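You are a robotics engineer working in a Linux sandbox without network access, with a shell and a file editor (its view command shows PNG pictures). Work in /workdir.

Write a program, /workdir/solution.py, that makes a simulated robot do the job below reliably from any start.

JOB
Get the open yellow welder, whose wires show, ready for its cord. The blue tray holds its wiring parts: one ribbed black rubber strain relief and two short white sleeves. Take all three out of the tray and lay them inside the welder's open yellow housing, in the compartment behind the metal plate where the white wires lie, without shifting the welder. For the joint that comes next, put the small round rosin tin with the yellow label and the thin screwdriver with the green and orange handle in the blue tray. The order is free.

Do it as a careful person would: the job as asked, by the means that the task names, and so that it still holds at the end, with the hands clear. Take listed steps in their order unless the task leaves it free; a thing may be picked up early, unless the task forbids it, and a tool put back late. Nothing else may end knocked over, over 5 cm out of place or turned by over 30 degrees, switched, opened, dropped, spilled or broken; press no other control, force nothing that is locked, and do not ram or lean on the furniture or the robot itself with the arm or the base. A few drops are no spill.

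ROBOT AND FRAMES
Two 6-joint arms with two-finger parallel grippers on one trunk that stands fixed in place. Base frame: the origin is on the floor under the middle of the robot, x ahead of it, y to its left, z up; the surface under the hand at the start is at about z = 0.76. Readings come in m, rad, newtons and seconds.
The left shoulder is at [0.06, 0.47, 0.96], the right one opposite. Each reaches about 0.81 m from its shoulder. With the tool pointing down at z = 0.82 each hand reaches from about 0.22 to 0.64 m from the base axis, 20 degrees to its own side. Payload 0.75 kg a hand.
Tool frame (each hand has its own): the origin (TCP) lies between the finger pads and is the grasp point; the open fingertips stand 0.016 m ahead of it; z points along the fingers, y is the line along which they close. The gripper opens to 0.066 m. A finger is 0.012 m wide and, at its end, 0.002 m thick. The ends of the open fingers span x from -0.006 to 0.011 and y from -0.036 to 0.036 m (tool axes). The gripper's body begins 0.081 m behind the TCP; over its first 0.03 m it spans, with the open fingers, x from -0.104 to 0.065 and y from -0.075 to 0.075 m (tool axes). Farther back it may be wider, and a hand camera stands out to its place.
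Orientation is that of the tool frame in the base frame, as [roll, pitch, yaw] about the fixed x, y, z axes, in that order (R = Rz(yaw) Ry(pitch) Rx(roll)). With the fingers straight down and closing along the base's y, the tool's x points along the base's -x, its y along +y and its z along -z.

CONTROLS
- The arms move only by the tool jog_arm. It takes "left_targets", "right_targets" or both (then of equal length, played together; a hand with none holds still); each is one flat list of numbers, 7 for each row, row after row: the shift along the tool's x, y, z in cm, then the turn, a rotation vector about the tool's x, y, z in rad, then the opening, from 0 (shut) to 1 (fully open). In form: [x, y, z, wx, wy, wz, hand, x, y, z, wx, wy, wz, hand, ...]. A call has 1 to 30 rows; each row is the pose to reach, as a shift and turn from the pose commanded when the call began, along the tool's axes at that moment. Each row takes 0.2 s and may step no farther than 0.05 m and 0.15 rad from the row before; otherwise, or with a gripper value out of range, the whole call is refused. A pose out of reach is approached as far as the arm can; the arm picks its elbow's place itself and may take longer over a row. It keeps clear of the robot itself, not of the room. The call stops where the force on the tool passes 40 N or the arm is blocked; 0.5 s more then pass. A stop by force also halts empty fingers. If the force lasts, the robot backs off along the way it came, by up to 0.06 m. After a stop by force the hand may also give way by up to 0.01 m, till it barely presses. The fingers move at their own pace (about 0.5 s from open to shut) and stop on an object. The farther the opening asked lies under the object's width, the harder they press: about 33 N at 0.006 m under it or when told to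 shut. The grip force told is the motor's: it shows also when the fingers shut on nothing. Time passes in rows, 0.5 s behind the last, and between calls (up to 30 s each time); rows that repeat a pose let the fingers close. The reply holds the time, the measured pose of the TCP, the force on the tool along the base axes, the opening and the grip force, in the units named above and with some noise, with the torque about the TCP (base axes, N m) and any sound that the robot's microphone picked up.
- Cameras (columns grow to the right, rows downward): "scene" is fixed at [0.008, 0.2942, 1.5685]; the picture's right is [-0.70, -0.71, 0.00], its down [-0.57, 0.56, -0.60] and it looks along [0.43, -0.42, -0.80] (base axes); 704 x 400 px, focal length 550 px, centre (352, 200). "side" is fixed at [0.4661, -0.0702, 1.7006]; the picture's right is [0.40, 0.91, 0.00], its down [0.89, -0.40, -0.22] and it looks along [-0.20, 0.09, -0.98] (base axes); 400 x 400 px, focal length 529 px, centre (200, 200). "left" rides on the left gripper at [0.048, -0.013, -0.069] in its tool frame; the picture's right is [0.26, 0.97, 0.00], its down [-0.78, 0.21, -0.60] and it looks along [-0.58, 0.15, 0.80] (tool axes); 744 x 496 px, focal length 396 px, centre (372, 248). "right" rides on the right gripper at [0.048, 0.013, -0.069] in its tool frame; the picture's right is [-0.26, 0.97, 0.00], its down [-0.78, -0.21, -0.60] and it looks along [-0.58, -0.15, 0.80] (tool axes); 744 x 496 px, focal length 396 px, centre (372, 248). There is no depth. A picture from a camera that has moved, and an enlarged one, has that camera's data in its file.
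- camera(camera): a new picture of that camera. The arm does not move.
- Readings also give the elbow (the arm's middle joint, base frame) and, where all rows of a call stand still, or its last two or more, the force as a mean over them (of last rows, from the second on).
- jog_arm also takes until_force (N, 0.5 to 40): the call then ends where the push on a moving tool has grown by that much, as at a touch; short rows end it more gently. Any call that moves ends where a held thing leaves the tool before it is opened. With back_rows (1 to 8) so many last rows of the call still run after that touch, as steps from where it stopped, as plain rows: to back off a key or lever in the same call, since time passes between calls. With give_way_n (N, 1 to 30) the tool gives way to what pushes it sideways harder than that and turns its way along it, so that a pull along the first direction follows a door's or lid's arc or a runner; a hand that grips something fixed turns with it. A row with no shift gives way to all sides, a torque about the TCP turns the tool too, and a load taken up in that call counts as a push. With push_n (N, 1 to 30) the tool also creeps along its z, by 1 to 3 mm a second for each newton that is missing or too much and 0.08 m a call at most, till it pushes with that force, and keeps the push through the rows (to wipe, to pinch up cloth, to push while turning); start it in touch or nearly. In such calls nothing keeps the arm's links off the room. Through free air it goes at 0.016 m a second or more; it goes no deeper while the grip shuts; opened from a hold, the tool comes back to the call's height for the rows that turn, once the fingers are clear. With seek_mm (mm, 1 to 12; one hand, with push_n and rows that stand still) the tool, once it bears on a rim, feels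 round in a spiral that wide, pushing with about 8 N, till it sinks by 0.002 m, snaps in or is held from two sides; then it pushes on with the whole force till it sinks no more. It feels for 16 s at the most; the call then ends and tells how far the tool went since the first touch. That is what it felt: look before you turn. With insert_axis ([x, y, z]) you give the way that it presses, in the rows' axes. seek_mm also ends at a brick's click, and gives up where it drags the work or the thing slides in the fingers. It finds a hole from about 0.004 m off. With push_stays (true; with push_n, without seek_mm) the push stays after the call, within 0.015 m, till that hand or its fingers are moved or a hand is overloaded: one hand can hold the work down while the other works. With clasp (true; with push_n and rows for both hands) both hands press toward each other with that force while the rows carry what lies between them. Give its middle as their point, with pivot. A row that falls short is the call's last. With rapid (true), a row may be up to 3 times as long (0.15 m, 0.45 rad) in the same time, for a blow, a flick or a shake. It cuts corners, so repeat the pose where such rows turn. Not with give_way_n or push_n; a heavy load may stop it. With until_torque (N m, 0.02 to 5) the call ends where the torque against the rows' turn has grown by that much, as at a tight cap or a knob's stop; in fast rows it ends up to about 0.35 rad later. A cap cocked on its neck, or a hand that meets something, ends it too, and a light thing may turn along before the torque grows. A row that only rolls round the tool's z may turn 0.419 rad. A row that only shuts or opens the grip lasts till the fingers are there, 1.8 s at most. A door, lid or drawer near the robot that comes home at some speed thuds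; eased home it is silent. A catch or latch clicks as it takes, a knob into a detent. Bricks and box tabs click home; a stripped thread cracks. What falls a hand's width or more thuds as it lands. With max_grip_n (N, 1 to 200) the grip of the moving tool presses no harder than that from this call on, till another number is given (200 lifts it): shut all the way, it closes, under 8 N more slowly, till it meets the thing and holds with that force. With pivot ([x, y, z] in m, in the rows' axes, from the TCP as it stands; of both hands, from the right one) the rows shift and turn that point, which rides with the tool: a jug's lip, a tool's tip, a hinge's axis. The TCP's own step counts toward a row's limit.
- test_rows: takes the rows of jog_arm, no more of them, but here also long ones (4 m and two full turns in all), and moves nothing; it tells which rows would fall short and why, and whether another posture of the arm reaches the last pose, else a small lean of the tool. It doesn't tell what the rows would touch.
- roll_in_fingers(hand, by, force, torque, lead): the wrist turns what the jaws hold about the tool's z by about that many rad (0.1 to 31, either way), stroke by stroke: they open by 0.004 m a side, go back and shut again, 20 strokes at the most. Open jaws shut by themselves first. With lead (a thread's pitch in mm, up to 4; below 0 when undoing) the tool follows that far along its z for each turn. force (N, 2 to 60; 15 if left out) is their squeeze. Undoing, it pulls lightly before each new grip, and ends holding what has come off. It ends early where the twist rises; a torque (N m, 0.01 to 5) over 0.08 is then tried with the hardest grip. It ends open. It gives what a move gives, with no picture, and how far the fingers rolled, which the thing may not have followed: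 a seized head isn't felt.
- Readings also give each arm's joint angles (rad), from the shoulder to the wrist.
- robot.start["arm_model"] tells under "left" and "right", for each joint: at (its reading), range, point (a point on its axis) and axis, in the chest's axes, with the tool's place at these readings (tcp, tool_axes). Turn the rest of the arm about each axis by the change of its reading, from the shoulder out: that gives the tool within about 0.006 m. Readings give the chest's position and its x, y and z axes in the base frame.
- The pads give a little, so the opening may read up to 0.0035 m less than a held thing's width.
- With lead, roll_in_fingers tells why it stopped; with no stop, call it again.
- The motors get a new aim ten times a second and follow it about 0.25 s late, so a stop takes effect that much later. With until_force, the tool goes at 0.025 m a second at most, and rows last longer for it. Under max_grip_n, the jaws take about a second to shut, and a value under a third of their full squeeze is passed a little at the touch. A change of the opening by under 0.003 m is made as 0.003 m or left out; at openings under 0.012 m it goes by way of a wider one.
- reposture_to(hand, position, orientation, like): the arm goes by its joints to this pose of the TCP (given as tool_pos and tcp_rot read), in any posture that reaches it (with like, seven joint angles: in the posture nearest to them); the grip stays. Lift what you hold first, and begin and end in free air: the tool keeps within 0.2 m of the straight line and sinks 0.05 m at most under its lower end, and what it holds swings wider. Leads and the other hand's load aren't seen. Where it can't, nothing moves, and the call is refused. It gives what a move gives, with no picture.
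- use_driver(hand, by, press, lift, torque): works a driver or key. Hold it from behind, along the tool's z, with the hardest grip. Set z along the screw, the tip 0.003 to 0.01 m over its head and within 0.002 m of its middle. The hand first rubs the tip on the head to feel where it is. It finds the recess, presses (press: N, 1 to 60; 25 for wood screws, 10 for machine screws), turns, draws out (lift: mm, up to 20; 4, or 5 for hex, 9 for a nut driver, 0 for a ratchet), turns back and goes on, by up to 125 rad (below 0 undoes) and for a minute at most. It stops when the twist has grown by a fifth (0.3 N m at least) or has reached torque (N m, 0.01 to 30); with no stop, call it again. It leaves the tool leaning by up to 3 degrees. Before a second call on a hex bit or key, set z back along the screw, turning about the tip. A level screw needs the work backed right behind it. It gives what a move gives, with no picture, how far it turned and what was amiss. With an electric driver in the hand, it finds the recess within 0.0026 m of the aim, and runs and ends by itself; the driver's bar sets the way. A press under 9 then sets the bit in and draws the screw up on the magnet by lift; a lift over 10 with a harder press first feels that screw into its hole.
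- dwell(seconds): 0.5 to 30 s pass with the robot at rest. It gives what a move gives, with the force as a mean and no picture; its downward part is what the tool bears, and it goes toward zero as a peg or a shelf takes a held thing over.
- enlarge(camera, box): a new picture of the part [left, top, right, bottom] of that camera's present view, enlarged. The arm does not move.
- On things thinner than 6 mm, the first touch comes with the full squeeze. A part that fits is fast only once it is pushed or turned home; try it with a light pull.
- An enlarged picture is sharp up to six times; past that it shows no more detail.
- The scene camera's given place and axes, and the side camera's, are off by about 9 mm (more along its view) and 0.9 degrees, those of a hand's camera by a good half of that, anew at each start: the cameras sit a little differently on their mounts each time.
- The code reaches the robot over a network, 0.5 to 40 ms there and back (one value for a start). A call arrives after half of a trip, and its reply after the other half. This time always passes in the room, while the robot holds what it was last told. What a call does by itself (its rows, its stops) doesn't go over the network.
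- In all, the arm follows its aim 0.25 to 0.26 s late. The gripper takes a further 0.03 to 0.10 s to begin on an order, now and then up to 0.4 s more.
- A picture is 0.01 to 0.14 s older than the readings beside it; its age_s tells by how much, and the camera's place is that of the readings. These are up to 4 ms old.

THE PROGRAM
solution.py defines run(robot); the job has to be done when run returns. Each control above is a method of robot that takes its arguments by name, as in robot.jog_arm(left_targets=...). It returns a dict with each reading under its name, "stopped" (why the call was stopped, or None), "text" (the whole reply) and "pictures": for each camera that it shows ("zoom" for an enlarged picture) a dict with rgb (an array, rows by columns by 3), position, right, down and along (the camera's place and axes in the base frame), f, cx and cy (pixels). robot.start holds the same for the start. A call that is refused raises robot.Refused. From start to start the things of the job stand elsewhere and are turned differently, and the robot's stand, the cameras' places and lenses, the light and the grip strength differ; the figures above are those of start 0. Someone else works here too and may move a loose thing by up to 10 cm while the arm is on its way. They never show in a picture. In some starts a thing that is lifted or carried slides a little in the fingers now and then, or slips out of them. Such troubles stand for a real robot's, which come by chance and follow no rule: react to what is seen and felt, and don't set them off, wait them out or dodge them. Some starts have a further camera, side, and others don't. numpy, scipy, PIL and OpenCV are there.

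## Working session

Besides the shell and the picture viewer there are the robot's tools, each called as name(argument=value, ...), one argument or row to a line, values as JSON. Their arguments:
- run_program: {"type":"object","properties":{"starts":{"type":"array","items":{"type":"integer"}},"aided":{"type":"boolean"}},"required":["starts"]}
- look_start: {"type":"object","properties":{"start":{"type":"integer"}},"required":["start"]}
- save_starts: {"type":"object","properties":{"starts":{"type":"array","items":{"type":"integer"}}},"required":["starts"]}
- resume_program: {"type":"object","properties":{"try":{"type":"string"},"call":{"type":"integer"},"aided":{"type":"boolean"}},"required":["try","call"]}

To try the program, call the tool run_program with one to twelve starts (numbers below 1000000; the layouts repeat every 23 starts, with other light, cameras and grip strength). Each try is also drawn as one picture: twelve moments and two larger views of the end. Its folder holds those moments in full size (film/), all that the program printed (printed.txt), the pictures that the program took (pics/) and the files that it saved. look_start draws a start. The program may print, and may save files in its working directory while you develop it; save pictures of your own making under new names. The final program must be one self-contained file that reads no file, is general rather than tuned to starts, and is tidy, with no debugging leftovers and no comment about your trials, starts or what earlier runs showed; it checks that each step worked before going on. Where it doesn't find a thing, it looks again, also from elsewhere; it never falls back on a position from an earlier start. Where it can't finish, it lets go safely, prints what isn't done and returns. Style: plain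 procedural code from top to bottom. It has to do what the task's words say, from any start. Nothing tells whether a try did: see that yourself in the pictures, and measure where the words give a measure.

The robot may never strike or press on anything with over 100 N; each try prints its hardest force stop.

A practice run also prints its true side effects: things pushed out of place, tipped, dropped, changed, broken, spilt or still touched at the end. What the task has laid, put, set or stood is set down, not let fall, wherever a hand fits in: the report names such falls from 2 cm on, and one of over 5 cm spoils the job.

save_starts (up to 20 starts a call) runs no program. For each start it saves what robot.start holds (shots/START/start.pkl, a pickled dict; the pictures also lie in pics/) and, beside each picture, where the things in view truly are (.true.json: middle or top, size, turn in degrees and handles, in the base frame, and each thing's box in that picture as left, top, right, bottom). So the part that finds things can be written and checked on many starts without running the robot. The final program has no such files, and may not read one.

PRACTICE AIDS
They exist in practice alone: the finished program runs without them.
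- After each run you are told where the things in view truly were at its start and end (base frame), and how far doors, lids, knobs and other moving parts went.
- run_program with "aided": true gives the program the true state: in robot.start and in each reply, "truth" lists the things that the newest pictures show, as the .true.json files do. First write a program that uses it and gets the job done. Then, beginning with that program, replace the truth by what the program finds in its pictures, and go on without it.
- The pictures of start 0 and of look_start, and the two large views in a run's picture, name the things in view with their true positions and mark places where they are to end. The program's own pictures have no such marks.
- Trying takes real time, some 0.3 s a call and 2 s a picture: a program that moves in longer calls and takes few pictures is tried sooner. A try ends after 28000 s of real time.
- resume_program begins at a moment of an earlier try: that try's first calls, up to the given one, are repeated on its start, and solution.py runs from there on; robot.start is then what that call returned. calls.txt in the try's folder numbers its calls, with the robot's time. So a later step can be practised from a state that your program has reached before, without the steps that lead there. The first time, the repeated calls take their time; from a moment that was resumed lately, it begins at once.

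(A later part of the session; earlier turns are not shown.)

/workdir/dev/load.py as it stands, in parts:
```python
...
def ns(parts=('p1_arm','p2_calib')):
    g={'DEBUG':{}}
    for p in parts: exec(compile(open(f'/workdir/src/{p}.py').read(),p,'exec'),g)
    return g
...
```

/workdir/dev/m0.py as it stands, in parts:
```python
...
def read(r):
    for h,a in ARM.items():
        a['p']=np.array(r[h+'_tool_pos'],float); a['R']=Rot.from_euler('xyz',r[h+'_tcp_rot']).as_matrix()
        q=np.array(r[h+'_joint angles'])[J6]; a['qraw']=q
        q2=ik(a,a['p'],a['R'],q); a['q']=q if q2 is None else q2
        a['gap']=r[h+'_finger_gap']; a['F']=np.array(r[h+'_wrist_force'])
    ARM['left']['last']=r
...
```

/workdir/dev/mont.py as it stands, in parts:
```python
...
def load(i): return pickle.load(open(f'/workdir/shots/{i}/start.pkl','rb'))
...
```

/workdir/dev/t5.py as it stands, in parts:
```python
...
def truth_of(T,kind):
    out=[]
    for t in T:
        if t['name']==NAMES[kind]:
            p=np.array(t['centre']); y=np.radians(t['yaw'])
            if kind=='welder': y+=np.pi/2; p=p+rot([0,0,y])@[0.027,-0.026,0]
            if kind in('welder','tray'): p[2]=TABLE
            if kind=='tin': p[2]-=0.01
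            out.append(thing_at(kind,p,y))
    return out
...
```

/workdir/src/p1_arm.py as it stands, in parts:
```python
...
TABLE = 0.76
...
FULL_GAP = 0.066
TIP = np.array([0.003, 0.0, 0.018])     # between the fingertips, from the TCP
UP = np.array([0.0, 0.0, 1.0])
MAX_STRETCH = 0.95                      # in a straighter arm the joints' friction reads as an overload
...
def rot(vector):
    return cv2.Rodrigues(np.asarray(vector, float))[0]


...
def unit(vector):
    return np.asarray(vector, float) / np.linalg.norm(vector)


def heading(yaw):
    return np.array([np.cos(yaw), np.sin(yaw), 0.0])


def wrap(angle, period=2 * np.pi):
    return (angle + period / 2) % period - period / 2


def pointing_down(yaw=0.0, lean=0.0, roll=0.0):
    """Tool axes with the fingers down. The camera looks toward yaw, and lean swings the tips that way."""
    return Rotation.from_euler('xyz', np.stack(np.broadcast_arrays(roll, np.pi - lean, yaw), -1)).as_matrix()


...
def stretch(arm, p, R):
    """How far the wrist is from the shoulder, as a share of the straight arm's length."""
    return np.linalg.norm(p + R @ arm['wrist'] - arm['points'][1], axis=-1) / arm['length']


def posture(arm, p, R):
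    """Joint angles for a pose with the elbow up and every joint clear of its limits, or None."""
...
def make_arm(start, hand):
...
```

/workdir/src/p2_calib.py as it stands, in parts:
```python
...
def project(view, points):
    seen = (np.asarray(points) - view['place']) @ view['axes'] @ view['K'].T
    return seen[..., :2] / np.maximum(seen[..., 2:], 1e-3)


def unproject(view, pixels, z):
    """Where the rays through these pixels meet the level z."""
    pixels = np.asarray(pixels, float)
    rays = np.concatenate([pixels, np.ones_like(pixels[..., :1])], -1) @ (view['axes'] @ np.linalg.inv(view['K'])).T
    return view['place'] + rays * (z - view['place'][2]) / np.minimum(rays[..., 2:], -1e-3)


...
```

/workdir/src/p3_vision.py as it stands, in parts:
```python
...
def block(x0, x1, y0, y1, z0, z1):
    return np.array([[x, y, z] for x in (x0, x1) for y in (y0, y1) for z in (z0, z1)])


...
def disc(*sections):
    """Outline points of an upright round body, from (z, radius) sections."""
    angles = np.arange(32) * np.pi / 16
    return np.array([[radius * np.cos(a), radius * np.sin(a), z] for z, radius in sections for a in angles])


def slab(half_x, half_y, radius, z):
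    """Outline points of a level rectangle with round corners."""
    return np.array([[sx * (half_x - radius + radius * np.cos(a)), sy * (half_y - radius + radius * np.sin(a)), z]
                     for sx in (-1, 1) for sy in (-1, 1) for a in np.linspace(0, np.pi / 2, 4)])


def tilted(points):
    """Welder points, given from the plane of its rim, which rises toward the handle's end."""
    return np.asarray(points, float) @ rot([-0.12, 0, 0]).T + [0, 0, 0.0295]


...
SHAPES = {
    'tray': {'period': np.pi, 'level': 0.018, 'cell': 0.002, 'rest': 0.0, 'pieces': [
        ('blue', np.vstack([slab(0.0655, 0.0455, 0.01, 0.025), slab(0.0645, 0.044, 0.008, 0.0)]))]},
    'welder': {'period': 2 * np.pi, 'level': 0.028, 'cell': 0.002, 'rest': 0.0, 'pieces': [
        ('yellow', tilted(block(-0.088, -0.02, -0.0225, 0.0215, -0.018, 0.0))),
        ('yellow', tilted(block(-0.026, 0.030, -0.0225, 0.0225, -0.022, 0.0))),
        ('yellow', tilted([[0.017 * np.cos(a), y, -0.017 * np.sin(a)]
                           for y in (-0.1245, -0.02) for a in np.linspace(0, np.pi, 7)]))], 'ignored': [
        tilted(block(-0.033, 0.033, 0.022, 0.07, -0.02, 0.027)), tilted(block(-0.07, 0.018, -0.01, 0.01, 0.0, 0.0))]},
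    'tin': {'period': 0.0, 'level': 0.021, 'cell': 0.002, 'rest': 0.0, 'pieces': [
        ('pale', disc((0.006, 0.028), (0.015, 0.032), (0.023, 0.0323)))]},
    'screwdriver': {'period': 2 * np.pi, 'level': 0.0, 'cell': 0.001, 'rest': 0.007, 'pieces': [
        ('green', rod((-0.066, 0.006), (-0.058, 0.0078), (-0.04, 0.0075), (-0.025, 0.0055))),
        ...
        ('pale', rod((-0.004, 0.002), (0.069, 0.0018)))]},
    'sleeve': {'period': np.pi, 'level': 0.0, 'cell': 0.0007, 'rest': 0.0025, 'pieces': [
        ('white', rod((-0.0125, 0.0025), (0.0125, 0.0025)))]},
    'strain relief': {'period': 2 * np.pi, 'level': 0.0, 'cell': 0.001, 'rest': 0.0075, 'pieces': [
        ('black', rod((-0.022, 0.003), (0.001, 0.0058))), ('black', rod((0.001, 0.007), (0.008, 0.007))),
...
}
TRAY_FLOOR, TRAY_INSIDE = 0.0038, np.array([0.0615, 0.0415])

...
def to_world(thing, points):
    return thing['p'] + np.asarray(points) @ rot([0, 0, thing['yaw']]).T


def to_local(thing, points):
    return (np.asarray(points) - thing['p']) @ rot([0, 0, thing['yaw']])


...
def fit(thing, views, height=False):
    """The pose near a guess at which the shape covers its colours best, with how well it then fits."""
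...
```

```bash
cd /workdir && sed -i 's/TIP = np.array(\[0.003, 0.0, 0.018\])/TIP = np.array([0.003, 0.0, 0.016])/' src/p1_arm.py && python3 - <<'EOF'
s=open('src/p3_vision.py').read()
i=s.index("    'welder': {"); j=s.index("    'tin': {")
s=s[:i]+"""    'welder': {'period': 2 * np.pi, 'level': 0.028, 'cell': 0.002, 'rest': 0.0, 'pieces': [
        ('yellow', tilted(np.vstack([slab(0.0595, 0.0232, 0.004, 0.0), slab(0.056, 0.022, 0.004, -0.016)]) - [0.029, 0, 0])),
        ('yellow', tilted(block(-0.0255, 0.0305, -0.0228, 0.025, -0.025, -0.002))),
        ('yellow', tilted([[0.017 * np.cos(a), y, -0.016 * np.sin(a)]
                           for y in (-0.122, -0.02) for a in np.linspace(0, np.pi, 7)]))], 'ignored': [
        tilted(block(-0.033, 0.033, 0.0235, 0.07, -0.02, 0.027)), tilted(block(-0.07, 0.018, -0.01, 0.01, 0.0, 0.0))]},
"""+s[j:]
open('src/p3_vision.py','w').write(s)
s=open('dev/t5.py').read()
s=s.replace("[0.027,-0.026,0]","[0.027,-0.0275,0]")
open('dev/t5.py','w').write(s)
EOF
cat >> src/p3_vision.py <<'EOF'


def in_tray(world, points, margin=0.0):
    return (np.abs(to_local(world['tray'], points)[..., :2]) < TRAY_INSIDE - margin).all(-1)


def in_housing(world, points):
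    x, y, _ = np.moveaxis(to_local(world['welder'], points), -1, 0)
    return (np.abs(x + 0.029) < 0.058) & (np.abs(y) < 0.0215)


def in_compartment(world, point):
    return in_housing(world, point) and to_local(world['welder'], point)[0] > -0.021


def support(world, points):
    """Height of the table, or of the floor or rim of the tray or the housing, under these points."""
    height = np.full(np.shape(points)[:-1], TABLE)
    if 'tray' in world:
        height = np.where(in_tray(world, points, -0.0035), TABLE + 0.025, height)
        height = np.where(in_tray(world, points), TABLE + TRAY_FLOOR, height)
    if 'welder' in world:
        height = np.where(in_housing(world, points), TABLE + 0.0117 - 0.12 * to_local(world['welder'], points)[..., 1], height)
    return height


def find(kind, views, world, centre, span):
    """The things of a kind that the views show within span of the centre, the best match first."""
    low, high = np.maximum(centre[:2] - span, WORK_AREA[0]), np.minimum(centre[:2] + span, WORK_AREA[1])
    rest, found = SHAPES[kind]['rest'], []
    z = TABLE + rest + (TRAY_FLOOR if kind in PARTS else 0.0)
    for thing in candidates(kind, views, z, low, high, 8 if kind in PARTS else 2) if (low < high).all() else []:
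        if kind not in ('tray', 'welder'):
            floor = support(world, thing['p'])
            level = rest + (TABLE + TRAY_FLOOR if floor > TABLE + 0.02 else floor)
            thing['p'] = np.mean([unproject(view, project(view, thing['p']), level) for view in views], 0)
        thing = fit(thing, views)
        if thing['match'] > SHAPES[kind]['needs'] and thing['seen'] > 0.5 and plausible(thing, world):
            found.append(thing)
    found.sort(key=lambda thing: -thing['match'])
    return [thing for i, thing in enumerate(found)
            if all(np.linalg.norm(thing['p'] - other['p']) > 0.004 for other in found[:i])]


def plausible(thing, world):
    """False for a wiring part that is rather a piece of a larger thing or the dark gap between two."""
    if thing['kind'] not in PARTS:
        return True
    p = thing['p']
    x, y, _ = to_local(world['welder'], p)
    if in_housing(world, p):
        return x < -0.009 or abs(np.sin(thing['yaw'] - world['welder']['yaw'])) < 0.7
    if any(np.linalg.norm(balls_of([world[kind]])[:, :2] - p[:2], axis=1).min() < 0.004
           for kind in ('tin', 'screwdriver') if kind in world):
        return False
    if in_tray(world, p):
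        return True
    on_welder = abs(x) < 0.04 and 0 < y < 0.19 or abs(x) < 0.024 and -0.13 < y < 0 or -0.095 < x < 0.037 and abs(y) < 0.028
    return thing['kind'] == 'sleeve' and not on_welder and not in_tray(world, p, -0.005)
EOF
python3 - <<'EOF'
s=open('/workdir/src/p3_vision.py').read()
for k,v in [("'tray': {",0.68),("'welder': {",0.5),("'tin': {",0.55),("'screwdriver': {",0.45),("'sleeve': {",0.45),("'strain relief': {",0.33)]:
    s=s.replace(k,k+"'needs': %s, "%v)
s=s.replace("TRAY_FLOOR, TRAY_INSIDE = 0.0038, np.array([0.0615, 0.0415])","""PARTS = {'sleeve': 2, 'strain relief': 1}
TRAY_FLOOR, TRAY_INSIDE = 0.0038, np.array([0.0615, 0.0415])
WORK_AREA = np.array([[0.2, -0.48], [0.62, 0.48]])""")
open('/workdir/src/p3_vision.py','w').write(s)
EOF
cat > src/p4_plan.py <<'EOF'


# ---------------------------------------------------------------- room for the hand

def chain(knots, spacing=0.002):
    """Balls (x, y, z, radius) along a line through such knots."""
    knots = np.array(knots, float)
    way = np.r_[0, np.cumsum(np.linalg.norm(np.diff(knots[:, :3], axis=0), axis=1))]
    steps = np.linspace(0, way[-1], int(way[-1] / spacing) + 2)
    return np.stack([np.interp(steps, way, column) for column in knots.T], 1)


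def wall(corners, low, high, radius):
    return np.vstack([chain([[x, y, z, radius] for x, y in corners], 0.0025)
                      for z in np.linspace(low, high - radius, int((high - low) / 0.003) + 1)])


def welder_balls():
    shell = [(-0.0155, -0.022), (-0.087, -0.022), (-0.087, 0.022), (0.029, 0.022), (0.029, -0.022),
             (0.0155, -0.022), (0.0155, -0.121), (-0.0155, -0.121), (-0.0155, -0.022)]
    heater = [(-0.032, 0.033), (-0.032, 0.08), (-0.018, 0.176), (0.018, 0.176), (0.032, 0.08), (0.032, 0.033)]
    wires = [[(-0.008, 0.0225, 0.006), (-0.001, 0.014, 0.006), (0, 0.008, 0.006), (-0.004, -0.004, 0.003), (-0.006, -0.016, 0)],
             [(0.007, 0.0225, 0.006), (0.012, 0.008, 0.006), (0.009, 0, 0.004), (-0.001, -0.016, 0)]]
    posts = [(-0.0065, -0.0135), (0.0075, -0.0125), (0.0205, 0.001), (-0.08, 0.0165), (-0.08, -0.0145)]
    balls = np.vstack([wall(shell, -0.018, 0, 0.0013), wall([(-0.031, 0.029), (0.031, 0.029)], -0.02, 0.024, 0.003),
                       wall(heater, -0.008, 0.013, 0.002)]
                      + [chain([[*point, 0.002] for point in wire]) for wire in wires]
                      + [chain([[x, y, -0.016, 0.003], [x, y, -0.004, 0.003]]) for x, y in posts])
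    return np.c_[tilted(balls[:, :3]), balls[:, 3]]


BALLS = {
    'tray': wall((TRAY_INSIDE + 0.00175) * [(1, 1), (1, -1), (-1, -1), (-1, 1), (1, 1)], 0.003, 0.025, 0.00175),
    'welder': welder_balls(),
    'tin': np.vstack([np.c_[disc((z, radius)), [0.004] * 32] for z, radius in
                      [(0.004, 0.026), (0.011, 0.026), (0.019, 0.029), (0.019, 0.022), (0.019, 0.015), (0.019, 0.008)]]),
    'screwdriver': chain([[-0.062, 0, 0, 0.0075], [-0.04, 0, 0, 0.008], [-0.025, 0, 0, 0.006], [-0.008, 0, 0, 0.0045],
                          [-0.002, 0, 0, 0.002], [0.0675, 0, 0, 0.002]]),
    'sleeve': chain([[-0.0105, 0, 0, 0.0025], [0.0105, 0, 0, 0.0025]]),
    'strain relief': chain([[-0.019, 0, 0, 0.0035], [-0.002, 0, 0, 0.006], [0.0045, 0, 0, 0.0075],
                            [0.011, 0, 0, 0.004], [0.0185, 0, 0, 0.0038]])}


def balls_of(things):
    return np.vstack([np.zeros((0, 4))] + [np.c_[to_world(thing, BALLS[thing['kind']][:, :3]), BALLS[thing['kind']][:, 3]]
                                           for thing in things])


def obstacles(world, but):
    return balls_of([thing for kind, thing in world.items() if kind in SHAPES and kind != but])


def gap_to_box(*excesses):
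    """Distance to a box-like body from how far a point lies beyond each pair of its faces."""
    return np.sqrt(sum(np.maximum(e, 0) ** 2 for e in excesses)) + np.minimum(np.maximum.reduce(excesses), 0)


def hand_room(p, R, shut, opened, balls):
    """For many poses, the least room between the balls and the hand while its gap goes from shut to opened."""
    balls = balls[np.linalg.norm(balls[:, :2] - p[:, :2].mean(0), axis=1) < np.where(balls[:, 2] > TABLE + 0.03, 0.16, 0.085)]
    room = np.full(len(p), 0.02)
    shut, opened = np.broadcast_to(shut, room.shape), np.broadcast_to(opened, room.shape)
    for part in np.array_split(np.arange(len(p)), len(p) // 200 + 1) if len(balls) else []:
        x, y, z = np.moveaxis(((balls[:, :3] - p[part, None]) @ R[part]).astype(np.float32), 2, 0)
        y, back = np.abs(y), -z
        finger = gap_to_box(np.maximum(0.98 * (x - 0.0057 - 0.19 * back), 0.94 * (-x - 0.0057 - 0.36 * back)),
                            np.maximum(0.9 * (y - opened[part, None] / 2 - 0.0026 - 0.47 * np.minimum(back, 0.054)),
                                       shut[part, None] / 2 + 0.1 * back - y), z)
        body = np.minimum(gap_to_box(np.abs(x + 0.025) - 0.085, y - 0.075 + 0.04 * (np.abs(x) > 0.035), 0.097 - back),
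                          gap_to_box(np.abs(x - 0.048) - 0.018, y - 0.035, 0.078 - back))
        room[part] = np.minimum((np.minimum(finger, body) - balls[:, 3]).min(1), 0.02)
    return room


def load_room(points, radii, balls):
    """For many poses of a held thing's balls, the least room to the other balls."""
    if not len(balls):
        return np.full(len(points), 0.02)
    distance, nearest = cKDTree(balls[:, :3]).query(points)
    return (distance - balls[nearest, 3] - radii).min(-1)


def lack(value, wanted):
    """The square of what a length lacks, in millimetres."""
    return np.maximum(1000 * (wanted - value), 0) ** 2


def combinations(*choices):
    return [column.ravel() for column in np.meshgrid(*choices, indexing='ij')]


def cheapest(arm, cost, p, R):
    """Index and cost of the cheapest pose that the arm reaches with ease; the cost is infinite if there is none."""
    share = stretch(arm, p, R)
    cost = np.where(share < MAX_STRETCH - 0.004, cost + 60 * np.maximum(share - 0.91, 0), np.inf)
    for i in np.argsort(cost)[:400]:
        if np.isfinite(cost[i]) and posture(arm, p[i], R[i]) is not None:
            return i, cost[i]
    return 0, np.inf


# ---------------------------------------------------------------- choosing grasps

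# Places along a round thing's axis at which to grip it, as (x, width there), and the lean that suits it.
GRIPS = {
    'sleeve': ([(x, 0.005) for x in (-0.006, -0.003, 0.0, 0.003, 0.006)], 0.5),
    'strain relief': ([(-0.008, 0.011), (0.001, 0.015), (0.005, 0.015), (0.008, 0.015)], 0.5),
    'screwdriver': ([(-0.042, 0.016), (-0.034, 0.016)], 0.0)}


def plan_rod_grasp(arm, thing, world, others, turns=(0, np.pi)):
    """The best grasp across a lying round thing."""
    kind, (grips, best_lean) = thing['kind'], GRIPS[thing['kind']]
    rest = SHAPES[kind]['rest']
    grip, turn, skew, lean, roll, spare, aside = combinations(
        range(len(grips)), turns, [-0.25, 0, 0.25], [-0.2, 0, 0.2, 0.35, 0.5, 0.6],
        [0] if kind == 'sleeve' else [-0.4, -0.2, 0, 0.2, 0.4], [0.004, 0.007], [-0.0025, 0, 0.0025])
    x, width = np.array(grips)[grip].T
    gap, R = width + 2 * spare, pointing_down(thing['yaw'] + turn + skew, lean, roll)
    p = to_world(thing, np.c_[x, aside, 0 * x])
    lowest = 0.0057 * np.abs(R[:, 2, 0]) + (gap / 2 + 0.0026) * np.abs(R[:, 2, 1])
    p[:, 2] += np.maximum(lowest - rest + (-0.0008 if kind == 'sleeve' else 0.0015), -0.0045)
    bite = thing['p'][2] - p[:, 2] + 0.0057 * np.abs(R[:, 2, 0])
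    ahead = -x * np.cos(turn)
    cost = (lack(hand_room(p, R, width, gap, obstacles(world, kind)), 0.003)
            + 0.15 * lack(hand_room(p, R, width, gap, balls_of(others)), 0.003)
            + 0.25 * lack(spare - np.abs(aside) - 0.006 * np.abs(skew), 0.006) + 2 * lack(bite, 0.003)
            + 8 * np.abs(lean - best_lean) + 3 * np.abs(roll) + 4 * np.abs(skew) + 100 * np.abs(aside))
    if kind in PARTS:
        cost += 250 * np.abs(ahead - 0.003)
    i, cost = cheapest(arm, cost, p, R)
    return {'cost': cost, 'p': p[i], 'R': R[i], 'gap': gap[i], 'width': width[i], 'way': np.zeros(3), 'across': True}


def plan_end_grasp(arm, thing, world, others):
    """The best grasp of a wiring part by its two ends, for one that lies along a wall."""
    length = 0.025 if thing['kind'] == 'sleeve' else 0.044
    turn, lean, aside, along, spare = combinations([-np.pi / 2, np.pi / 2], np.arange(-0.25, 0.5, 0.08),
                                                   np.arange(-0.005, 0.0051, 0.001), [-0.002, 0, 0.002], [0.004, 0.006])
    gap, R = length + 2 * spare, pointing_down(thing['yaw'] + turn, lean)
    p = to_world(thing, np.c_[along, aside, 0 * aside])
    p[:, 2] += 0.0057 * np.abs(R[:, 2, 0]) - SHAPES[thing['kind']]['rest']
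    x, _, z = np.einsum('ni,nij->jn', thing['p'] - p, R)
    cost = (lack(hand_room(p, R, length, gap, obstacles(world, thing['kind'])), 0.002)
            + 0.15 * lack(hand_room(p, R, length, gap, balls_of(others)), 0.003)
            + 0.25 * lack(spare - np.abs(along), 0.005) + lack(-z, 0.002) + 0.7 * lack(0.0057 - np.abs(x), 0.003) + 10)
    i, cost = cheapest(arm, cost, p, R)
    return {'cost': cost, 'p': p[i], 'R': R[i], 'gap': gap[i], 'width': length, 'way': np.zeros(3), 'across': False}


def plan_tin_grasp(arm, thing, world):
    """The lid is as wide as the open hand, so the fingers come down beside its middle and slide in low."""
    yaw, lean, way, height = combinations(np.arange(-np.pi, np.pi, np.pi / 12), [0.0, 0.15, 0.3, 0.45], [-1, 1], [0.006, 0.01])
    R = pointing_down(yaw, lean)
    p = thing['p'] + height[:, None] * UP
    ways = (0.019 + 0.01 * np.abs(lean))[:, None] * way[:, None] * np.c_[np.cos(yaw), np.sin(yaw), 0 * yaw]
    balls = obstacles(world, 'tin')
    room = np.minimum(hand_room(p, R, 0.06, FULL_GAP, balls), hand_room(p - ways, R, 0.06, FULL_GAP, balls))
    cost = 0.4 * lack(room, 0.006) + 6 * np.abs(lean - 0.15) + 0.5 * np.abs(yaw) + 1.5 * (way < 0) + 200 * height
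    i, cost = cheapest(arm, cost, p, R)
    return {'cost': cost, 'p': p[i], 'R': R[i], 'gap': FULL_GAP, 'width': 0.063, 'way': ways[i], 'across': False}


def plan_grasp(arm, thing, world, others):
    if thing['kind'] == 'tin':
        return plan_tin_grasp(arm, thing, world)
    grasp = plan_rod_grasp(arm, thing, world, others)
    if thing['kind'] in PARTS and grasp['cost'] > 10:
        return min(grasp, plan_end_grasp(arm, thing, world, others), key=lambda plan: plan['cost'])
    return grasp


def held_by(thing, p, R, across):
    """A thing's middle and axes in the tool frame, once the fingers have centred and aligned it."""
    centre, axes = (thing['p'] - p) @ R, R.T @ rot([0, 0, thing['yaw']])
    if across:
        along = unit(axes[:, 0] * [1, 0, 1])
        up = np.cross(along, [0, 1, 0])
        up *= np.sign(up @ axes[:, 2])
        axes = np.c_[along, np.cross(up, along), up]
    return {'kind': thing['kind'], 'centre': centre * [1, 0, 1], 'axes': axes}


# ---------------------------------------------------------------- choosing where to set down

def set_down_poses(held, world, R, spots, height):
    """Tool positions that hold a thing over the spots, this high above its support, and its balls there."""
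    balls = BALLS[held['kind']]
    points = spots[:, None] + np.einsum('nij,kj->nki', R, balls[:, :3] @ held['axes'].T)
    rise = height - (points[..., 2] - balls[:, 3] - support(world, points)).min(1)
    return spots + rise[:, None] * UP - R @ held['centre'], points + rise[:, None, None] * UP


def plan_compartment(arm, held, world, width, gap):
    """The best way to lay a part in the compartment: down beside the wires, then in under them."""
    welder, radii = world['welder'], BALLS[held['kind']][:, 3]
    yaw, lean, roll, x, y, height = combinations(
        [-0.5, -0.25, 0, 0.25, 0.5], [0.2, 0.3, 0.4, 0.5, 0.6], [-0.3, -0.15, 0, 0.15, 0.3],
        np.arange(-0.018, 0.0, 0.0025), [-0.002, 0.001, 0.004], [0.003, 0.006, 0.009])
    R = pointing_down(welder['yaw'] + yaw, lean, roll)
    keep = stretch(arm, welder['p'] + 0.02 * UP, R) < MAX_STRETCH + 0.03
    if not keep.any():
        return {'cost': np.inf}
    yaw, roll, x, y, height, R = (column[keep] for column in (yaw, roll, x, y, height, R))
    p, points = set_down_poses(held, world, R, to_world(welder, np.c_[x, y, 0 * x]), height)
    inward, balls = heading(welder['yaw']), balls_of([welder])
    balls = balls[np.linalg.norm(balls[:, :2] - welder['p'][:2] + 0.02 * inward[:2], axis=1) < 0.06]
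    slide = np.maximum((to_local(welder, points)[..., 0] + radii).max(1) + 0.013, 0)[:, None] * inward
    room = np.minimum.reduce([load_room(points - share * slide[:, None], radii, balls) for share in (0, 0.5, 1)])
    under = 0.006 if held['kind'] == 'strain relief' else 0.003
    cost = (lack(hand_room(p, R, width, gap, balls), 0.004) + 0.6 * lack(room, 0.005) + 0.012 * lack(x, 0.0)
            + 0.05 * lack(-y, 0.002) + 0.1 * lack(height, under) + 150 * height + np.abs(yaw) + np.abs(roll))
    i, cost = cheapest(arm, cost, p, R)
    return {'cost': cost, 'p': p[i], 'R': R[i], 'way': slide[i], 'spot': points[i].mean(0)}


def plan_tray(arm, held, world, others, width, gap):
    """The best way to set a thing down in the tray."""
    kind, tray, radii = held['kind'], world['tray'], BALLS[held['kind']][:, 3]
    far = np.sign(to_local(tray, tray['p'] + [1, 0, 0])[1])
    if kind == 'tin':
        lean = np.arctan2(-held['axes'][0, 2], -held['axes'][2, 2])
        yaw, lean, roll, x, y, height = combinations(
            np.pi / 2 + np.add.outer([0, np.pi], [-0.3, 0, 0.3]).ravel(), lean + np.array([0, 0.1, 0.2]), [-0.12, 0, 0.12],
            np.arange(-0.02, 0.021, 0.002), -far * np.array([0.003, 0.0045, 0.006]), [0.0005])
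    elif kind == 'screwdriver':
        yaw, lean, roll, x, y, height = combinations(
            np.add.outer([0, np.pi], np.arange(-0.3, 0.31, 0.075)).ravel(), [-0.3, -0.15, 0, 0.15, 0.3], [-0.4, -0.2, 0, 0.2, 0.4],
            [-0.014, -0.011, 0.011, 0.014], np.outer([-1, 1], np.arange(0.022, 0.036, 0.002)).ravel(), [0.001])
    else:
        yaw, lean, roll, x, y, height = combinations(
            np.arange(0, 2 * np.pi, np.pi / 4), np.arange(-0.25, 0.65, 0.12), [0],
            np.arange(-0.03, 0.031, 0.01), [-0.01, 0, 0.01], [0.0015])
    R = pointing_down(tray['yaw'] + yaw, lean, roll)
    p, points = set_down_poses(held, world, R, to_world(tray, np.c_[x, y, 0 * x]), height)
    axes = R @ held['axes']
    balls, neighbours = obstacles(world, kind), balls_of(others)
    room = np.minimum(load_room(points + 0.002 * UP, radii, balls), load_room(points, radii, neighbours))
    cost = lack(hand_room(p, R, width, gap, np.vstack([balls, neighbours])), 0.0025) + lack(room, 0.0025) + 2 * np.abs(roll)
    if kind == 'tin':
        cost += 0.02 * lack(np.abs(x), 0.03) + 0.1 * lack(np.abs(y), 0.007) + 300 * (1 - axes[:, 2, 2])
        cost += 2.0 * (to_world(tray, np.c_[x, y, 0 * x])[:, 1] < tray['p'][1])
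    elif kind == 'screwdriver':
        fall = points[:, 0, 2] - radii[0] - TABLE - TRAY_FLOOR
        cost += 0.04 * lack(-fall, -0.002) + 20 * (1 - in_tray(world, points).mean(1)) + 50 * ~in_tray(world, points[:, 0])
    else:
        cost += 100 * np.hypot(x, y) + 30 * axes[:, 2, 0] ** 2 + 0.02 * lack(room, 0.015)
    i, cost = cheapest(arm, cost, p, R)
    return {'cost': cost, 'p': p[i], 'R': R[i], 'way': np.zeros(3), 'spot': points[i].mean(0)}
EOF
cat > dev/t9.py <<'EOF'
import sys,json; sys.path.insert(0,'dev')
from load import *
import t5
globals().update(ns(('p1_arm','p2_calib','p3_vision','p4_plan')))
import time
def eul(R): r,p,y=Rotation.from_matrix(R).as_euler('xyz'); return np.array([wrap(y+np.pi),p,wrap(r+np.pi)*-1]).round(2)
def show(tag,pl,extra=''): print('   ',tag,round(pl['cost'],1),*( [eul(pl['R']),(pl['p']*1e3).round(1)] if np.isfinite(pl['cost']) else []),extra)
def world_of(s):
    st=pickle.load(open(f'shots/{s}/start.pkl','rb')); T=json.load(open(f'shots/{s}/pics/000_scene.true.json'))['things']
    for c in ('left','right','side'):
        try: T+=json.load(open(f'shots/{s}/pics/000_{c}.true.json'))['things']
        except Exception: pass
    W={k:t5.truth_of(T,k)[0] for k in ('tray','welder','tin','screwdriver')}; W['screwdriver']['p'][2]=0.767
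    parts=[]
    for k in PARTS:
        for t in t5.truth_of(T,k):
            if all(np.linalg.norm(t['p']-o['p'])>0.002 for o in parts): t['p'][2]=TABLE+TRAY_FLOOR+SHAPES[k]['rest']; parts.append(t)
    return [make_arm(st,h) for h in ('left','right')],W,parts
if __name__=='__main__':
  for s in map(int,sys.argv[1:]):
    arms,W,parts=world_of(s); print(s,W['welder']['p'],W['tray']['p'])
    for th in parts:
        others=[o for o in parts if o is not th] if th['kind']=='sleeve' else []
        for a in arms:
            t0=time.time(); g=plan_grasp(a,th,W,others); h=held_by(th,g['p'],g['R'],g['across']); pl=plan_compartment(a,h,W,g['width'],max(0.012,g['width']+0.004))
            show(th['kind'][:6]+a['hand'][0],g,g['gap']); show('      ->',pl,(to_local(W['welder'],pl['spot'])*1e3).round(1) if 'spot' in pl else '')
    a=arms[0]; g=plan_grasp(a,W['tin'],W,[]); show('tin',g); h=held_by(W['tin'],g['p'],g['R'],False); pl=plan_tray(a,h,W,[],0.063,0.066); show('      ->',pl,to_local(W['tray'],pl['spot']))
    W['tin']['p']=np.r_[pl['spot'][:2],TABLE+TRAY_FLOOR]
    a=arms[1]; t0=time.time(); g=plan_grasp(a,W['screwdriver'],W,[]); show('scr',g); h=held_by(W['screwdriver'],g['p'],g['R'],True); pl=plan_tray(a,h,W,[],0.016,0.021); show('      ->',pl,(to_local(W['tray'],pl['spot']),time.time()-t0))
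EOF
time python3 dev/t9.py 2 1
```

```text
2 [0.45   0.0855 0.76  ] [0.315 0.059 0.76 ]
    sleevel 2.8 [-0.25  0.5  -0.  ] [314.   60.  765.7] 0.019
          -> 2.5 [-0.25  0.2  -0.  ] [434.   84.9 785. ] [-10.5  -2.   23.8]
    sleever 5.1 [ 0.   0.5 -0. ] [314.   60.  765.7] 0.019
          -> 21.6 [ 0.5  0.6 -0. ] [434.3  86.7 783.2] [-10.5   4.   24.4]
    sleevel 0.0 [ 0.   0.5 -0. ] [317.   85.  765.7] 0.019
          -> 3.4 [-0.25  0.3   0.15] [434.   87.1 779.4] [-13.    1.   19.3]
    sleever 1.3 [ 0.25  0.5  -0.  ] [317.   85.  765.7] 0.019
          -> 15.1 [ 0.5  0.6 -0. ] [432.   88.1 783.5] [-15.5   4.   24.4]
    strainl 1.0 [-1.57  0.5  -0.  ] [320.  29. 768.] 0.028999999999999998
          -> 8.2 [-0.25  0.2   0.15] [432.1  87.  783.7] [-18.2   1.   27.2]
    strainr 0.5 [ 1.57  0.5  -0.  ] [320.  25. 768.] 0.028999999999999998
          -> 44.4 [0.  0.5 0.3] [427.   89.6 784.5] [-17.8   4.   27.8]
    tin 1.2 [ 0.    0.15 -0.  ] [340. 190. 766.] 
          -> 3.5 [ 0.3   0.15 -0.  ] [309.   77.  770.3] [-0.018  -0.006   0.0195]
    scr 0.0 [ 0.49  0.   -0.  ] [ 418.  -208.   762.5] 
          -> 5.7 [ 1.42  0.3  -0.  ] [338.3  39.2 776.3] (array([-0.0136,  0.0284,  0.0314]), 4.343633413314819)
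1 [0.5665 0.033  0.76  ] [0.365 0.009 0.76 ]
    sleevel 2.8 [-0.25  0.5  -0.  ] [364.   10.  765.7] 0.019
          -> 6.2 [ 0.02  0.6  -0.  ] [547.7  33.6 780. ] [-13.    1.   21.1]
    sleever 2.8 [-0.25  0.5  -0.  ] [364.   10.  765.7] 0.019
          -> 46.8 [0.02 0.6  0.3 ] [542.8  32.9 783.3] [-18.    1.   24.5]
    sleevel 0.0 [ 0.   0.5 -0. ] [367.   35.  765.7] 0.019
          -> 6.8 [ 0.02  0.6  -0.  ] [548.   33.7 780.3] [-15.5   1.   21.1]
    sleever 0.0 [ 0.   0.5 -0. ] [367.   35.  765.7] 0.019
          -> 46.6 [0.27 0.6  0.3 ] [548.2  35.7 783.5] [-15.5   4.   24.4]
    strainl 1.0 [-1.57  0.5  -0.  ] [370. -21. 768.] 0.028999999999999998
          -> 29.7 [-0.48  0.6   0.3 ] [550.   34.  778.6] [-18.2   1.1  21.6]
    strainr 0.5 [ 1.57  0.5  -0.  ] [370. -21. 768.] 0.028999999999999998
          -> 81.7 [0.27 0.6  0.3 ] [547.5  37.1 785.1] [-17.8   4.1  28.4]
    tin 1.2 [ 0.    0.15 -0.  ] [390. 140. 766.] 
          -> 3.5 [ 0.3   0.15 -0.  ] [359.   27.  770.3] [-0.018  -0.006   0.0195]
    scr 0.0 [-0.4  0.  -0. ] [ 429.7 -272.7  762.5] 
          -> 5.7 [ 1.42  0.3  -0.  ] [388.3 -10.8 776.3] (array([-0.0136,  0.0284,  0.0314]), 3.8981800079345703)
real	0m17.662s
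user	0m17.076s
sys	0m0.647s
```

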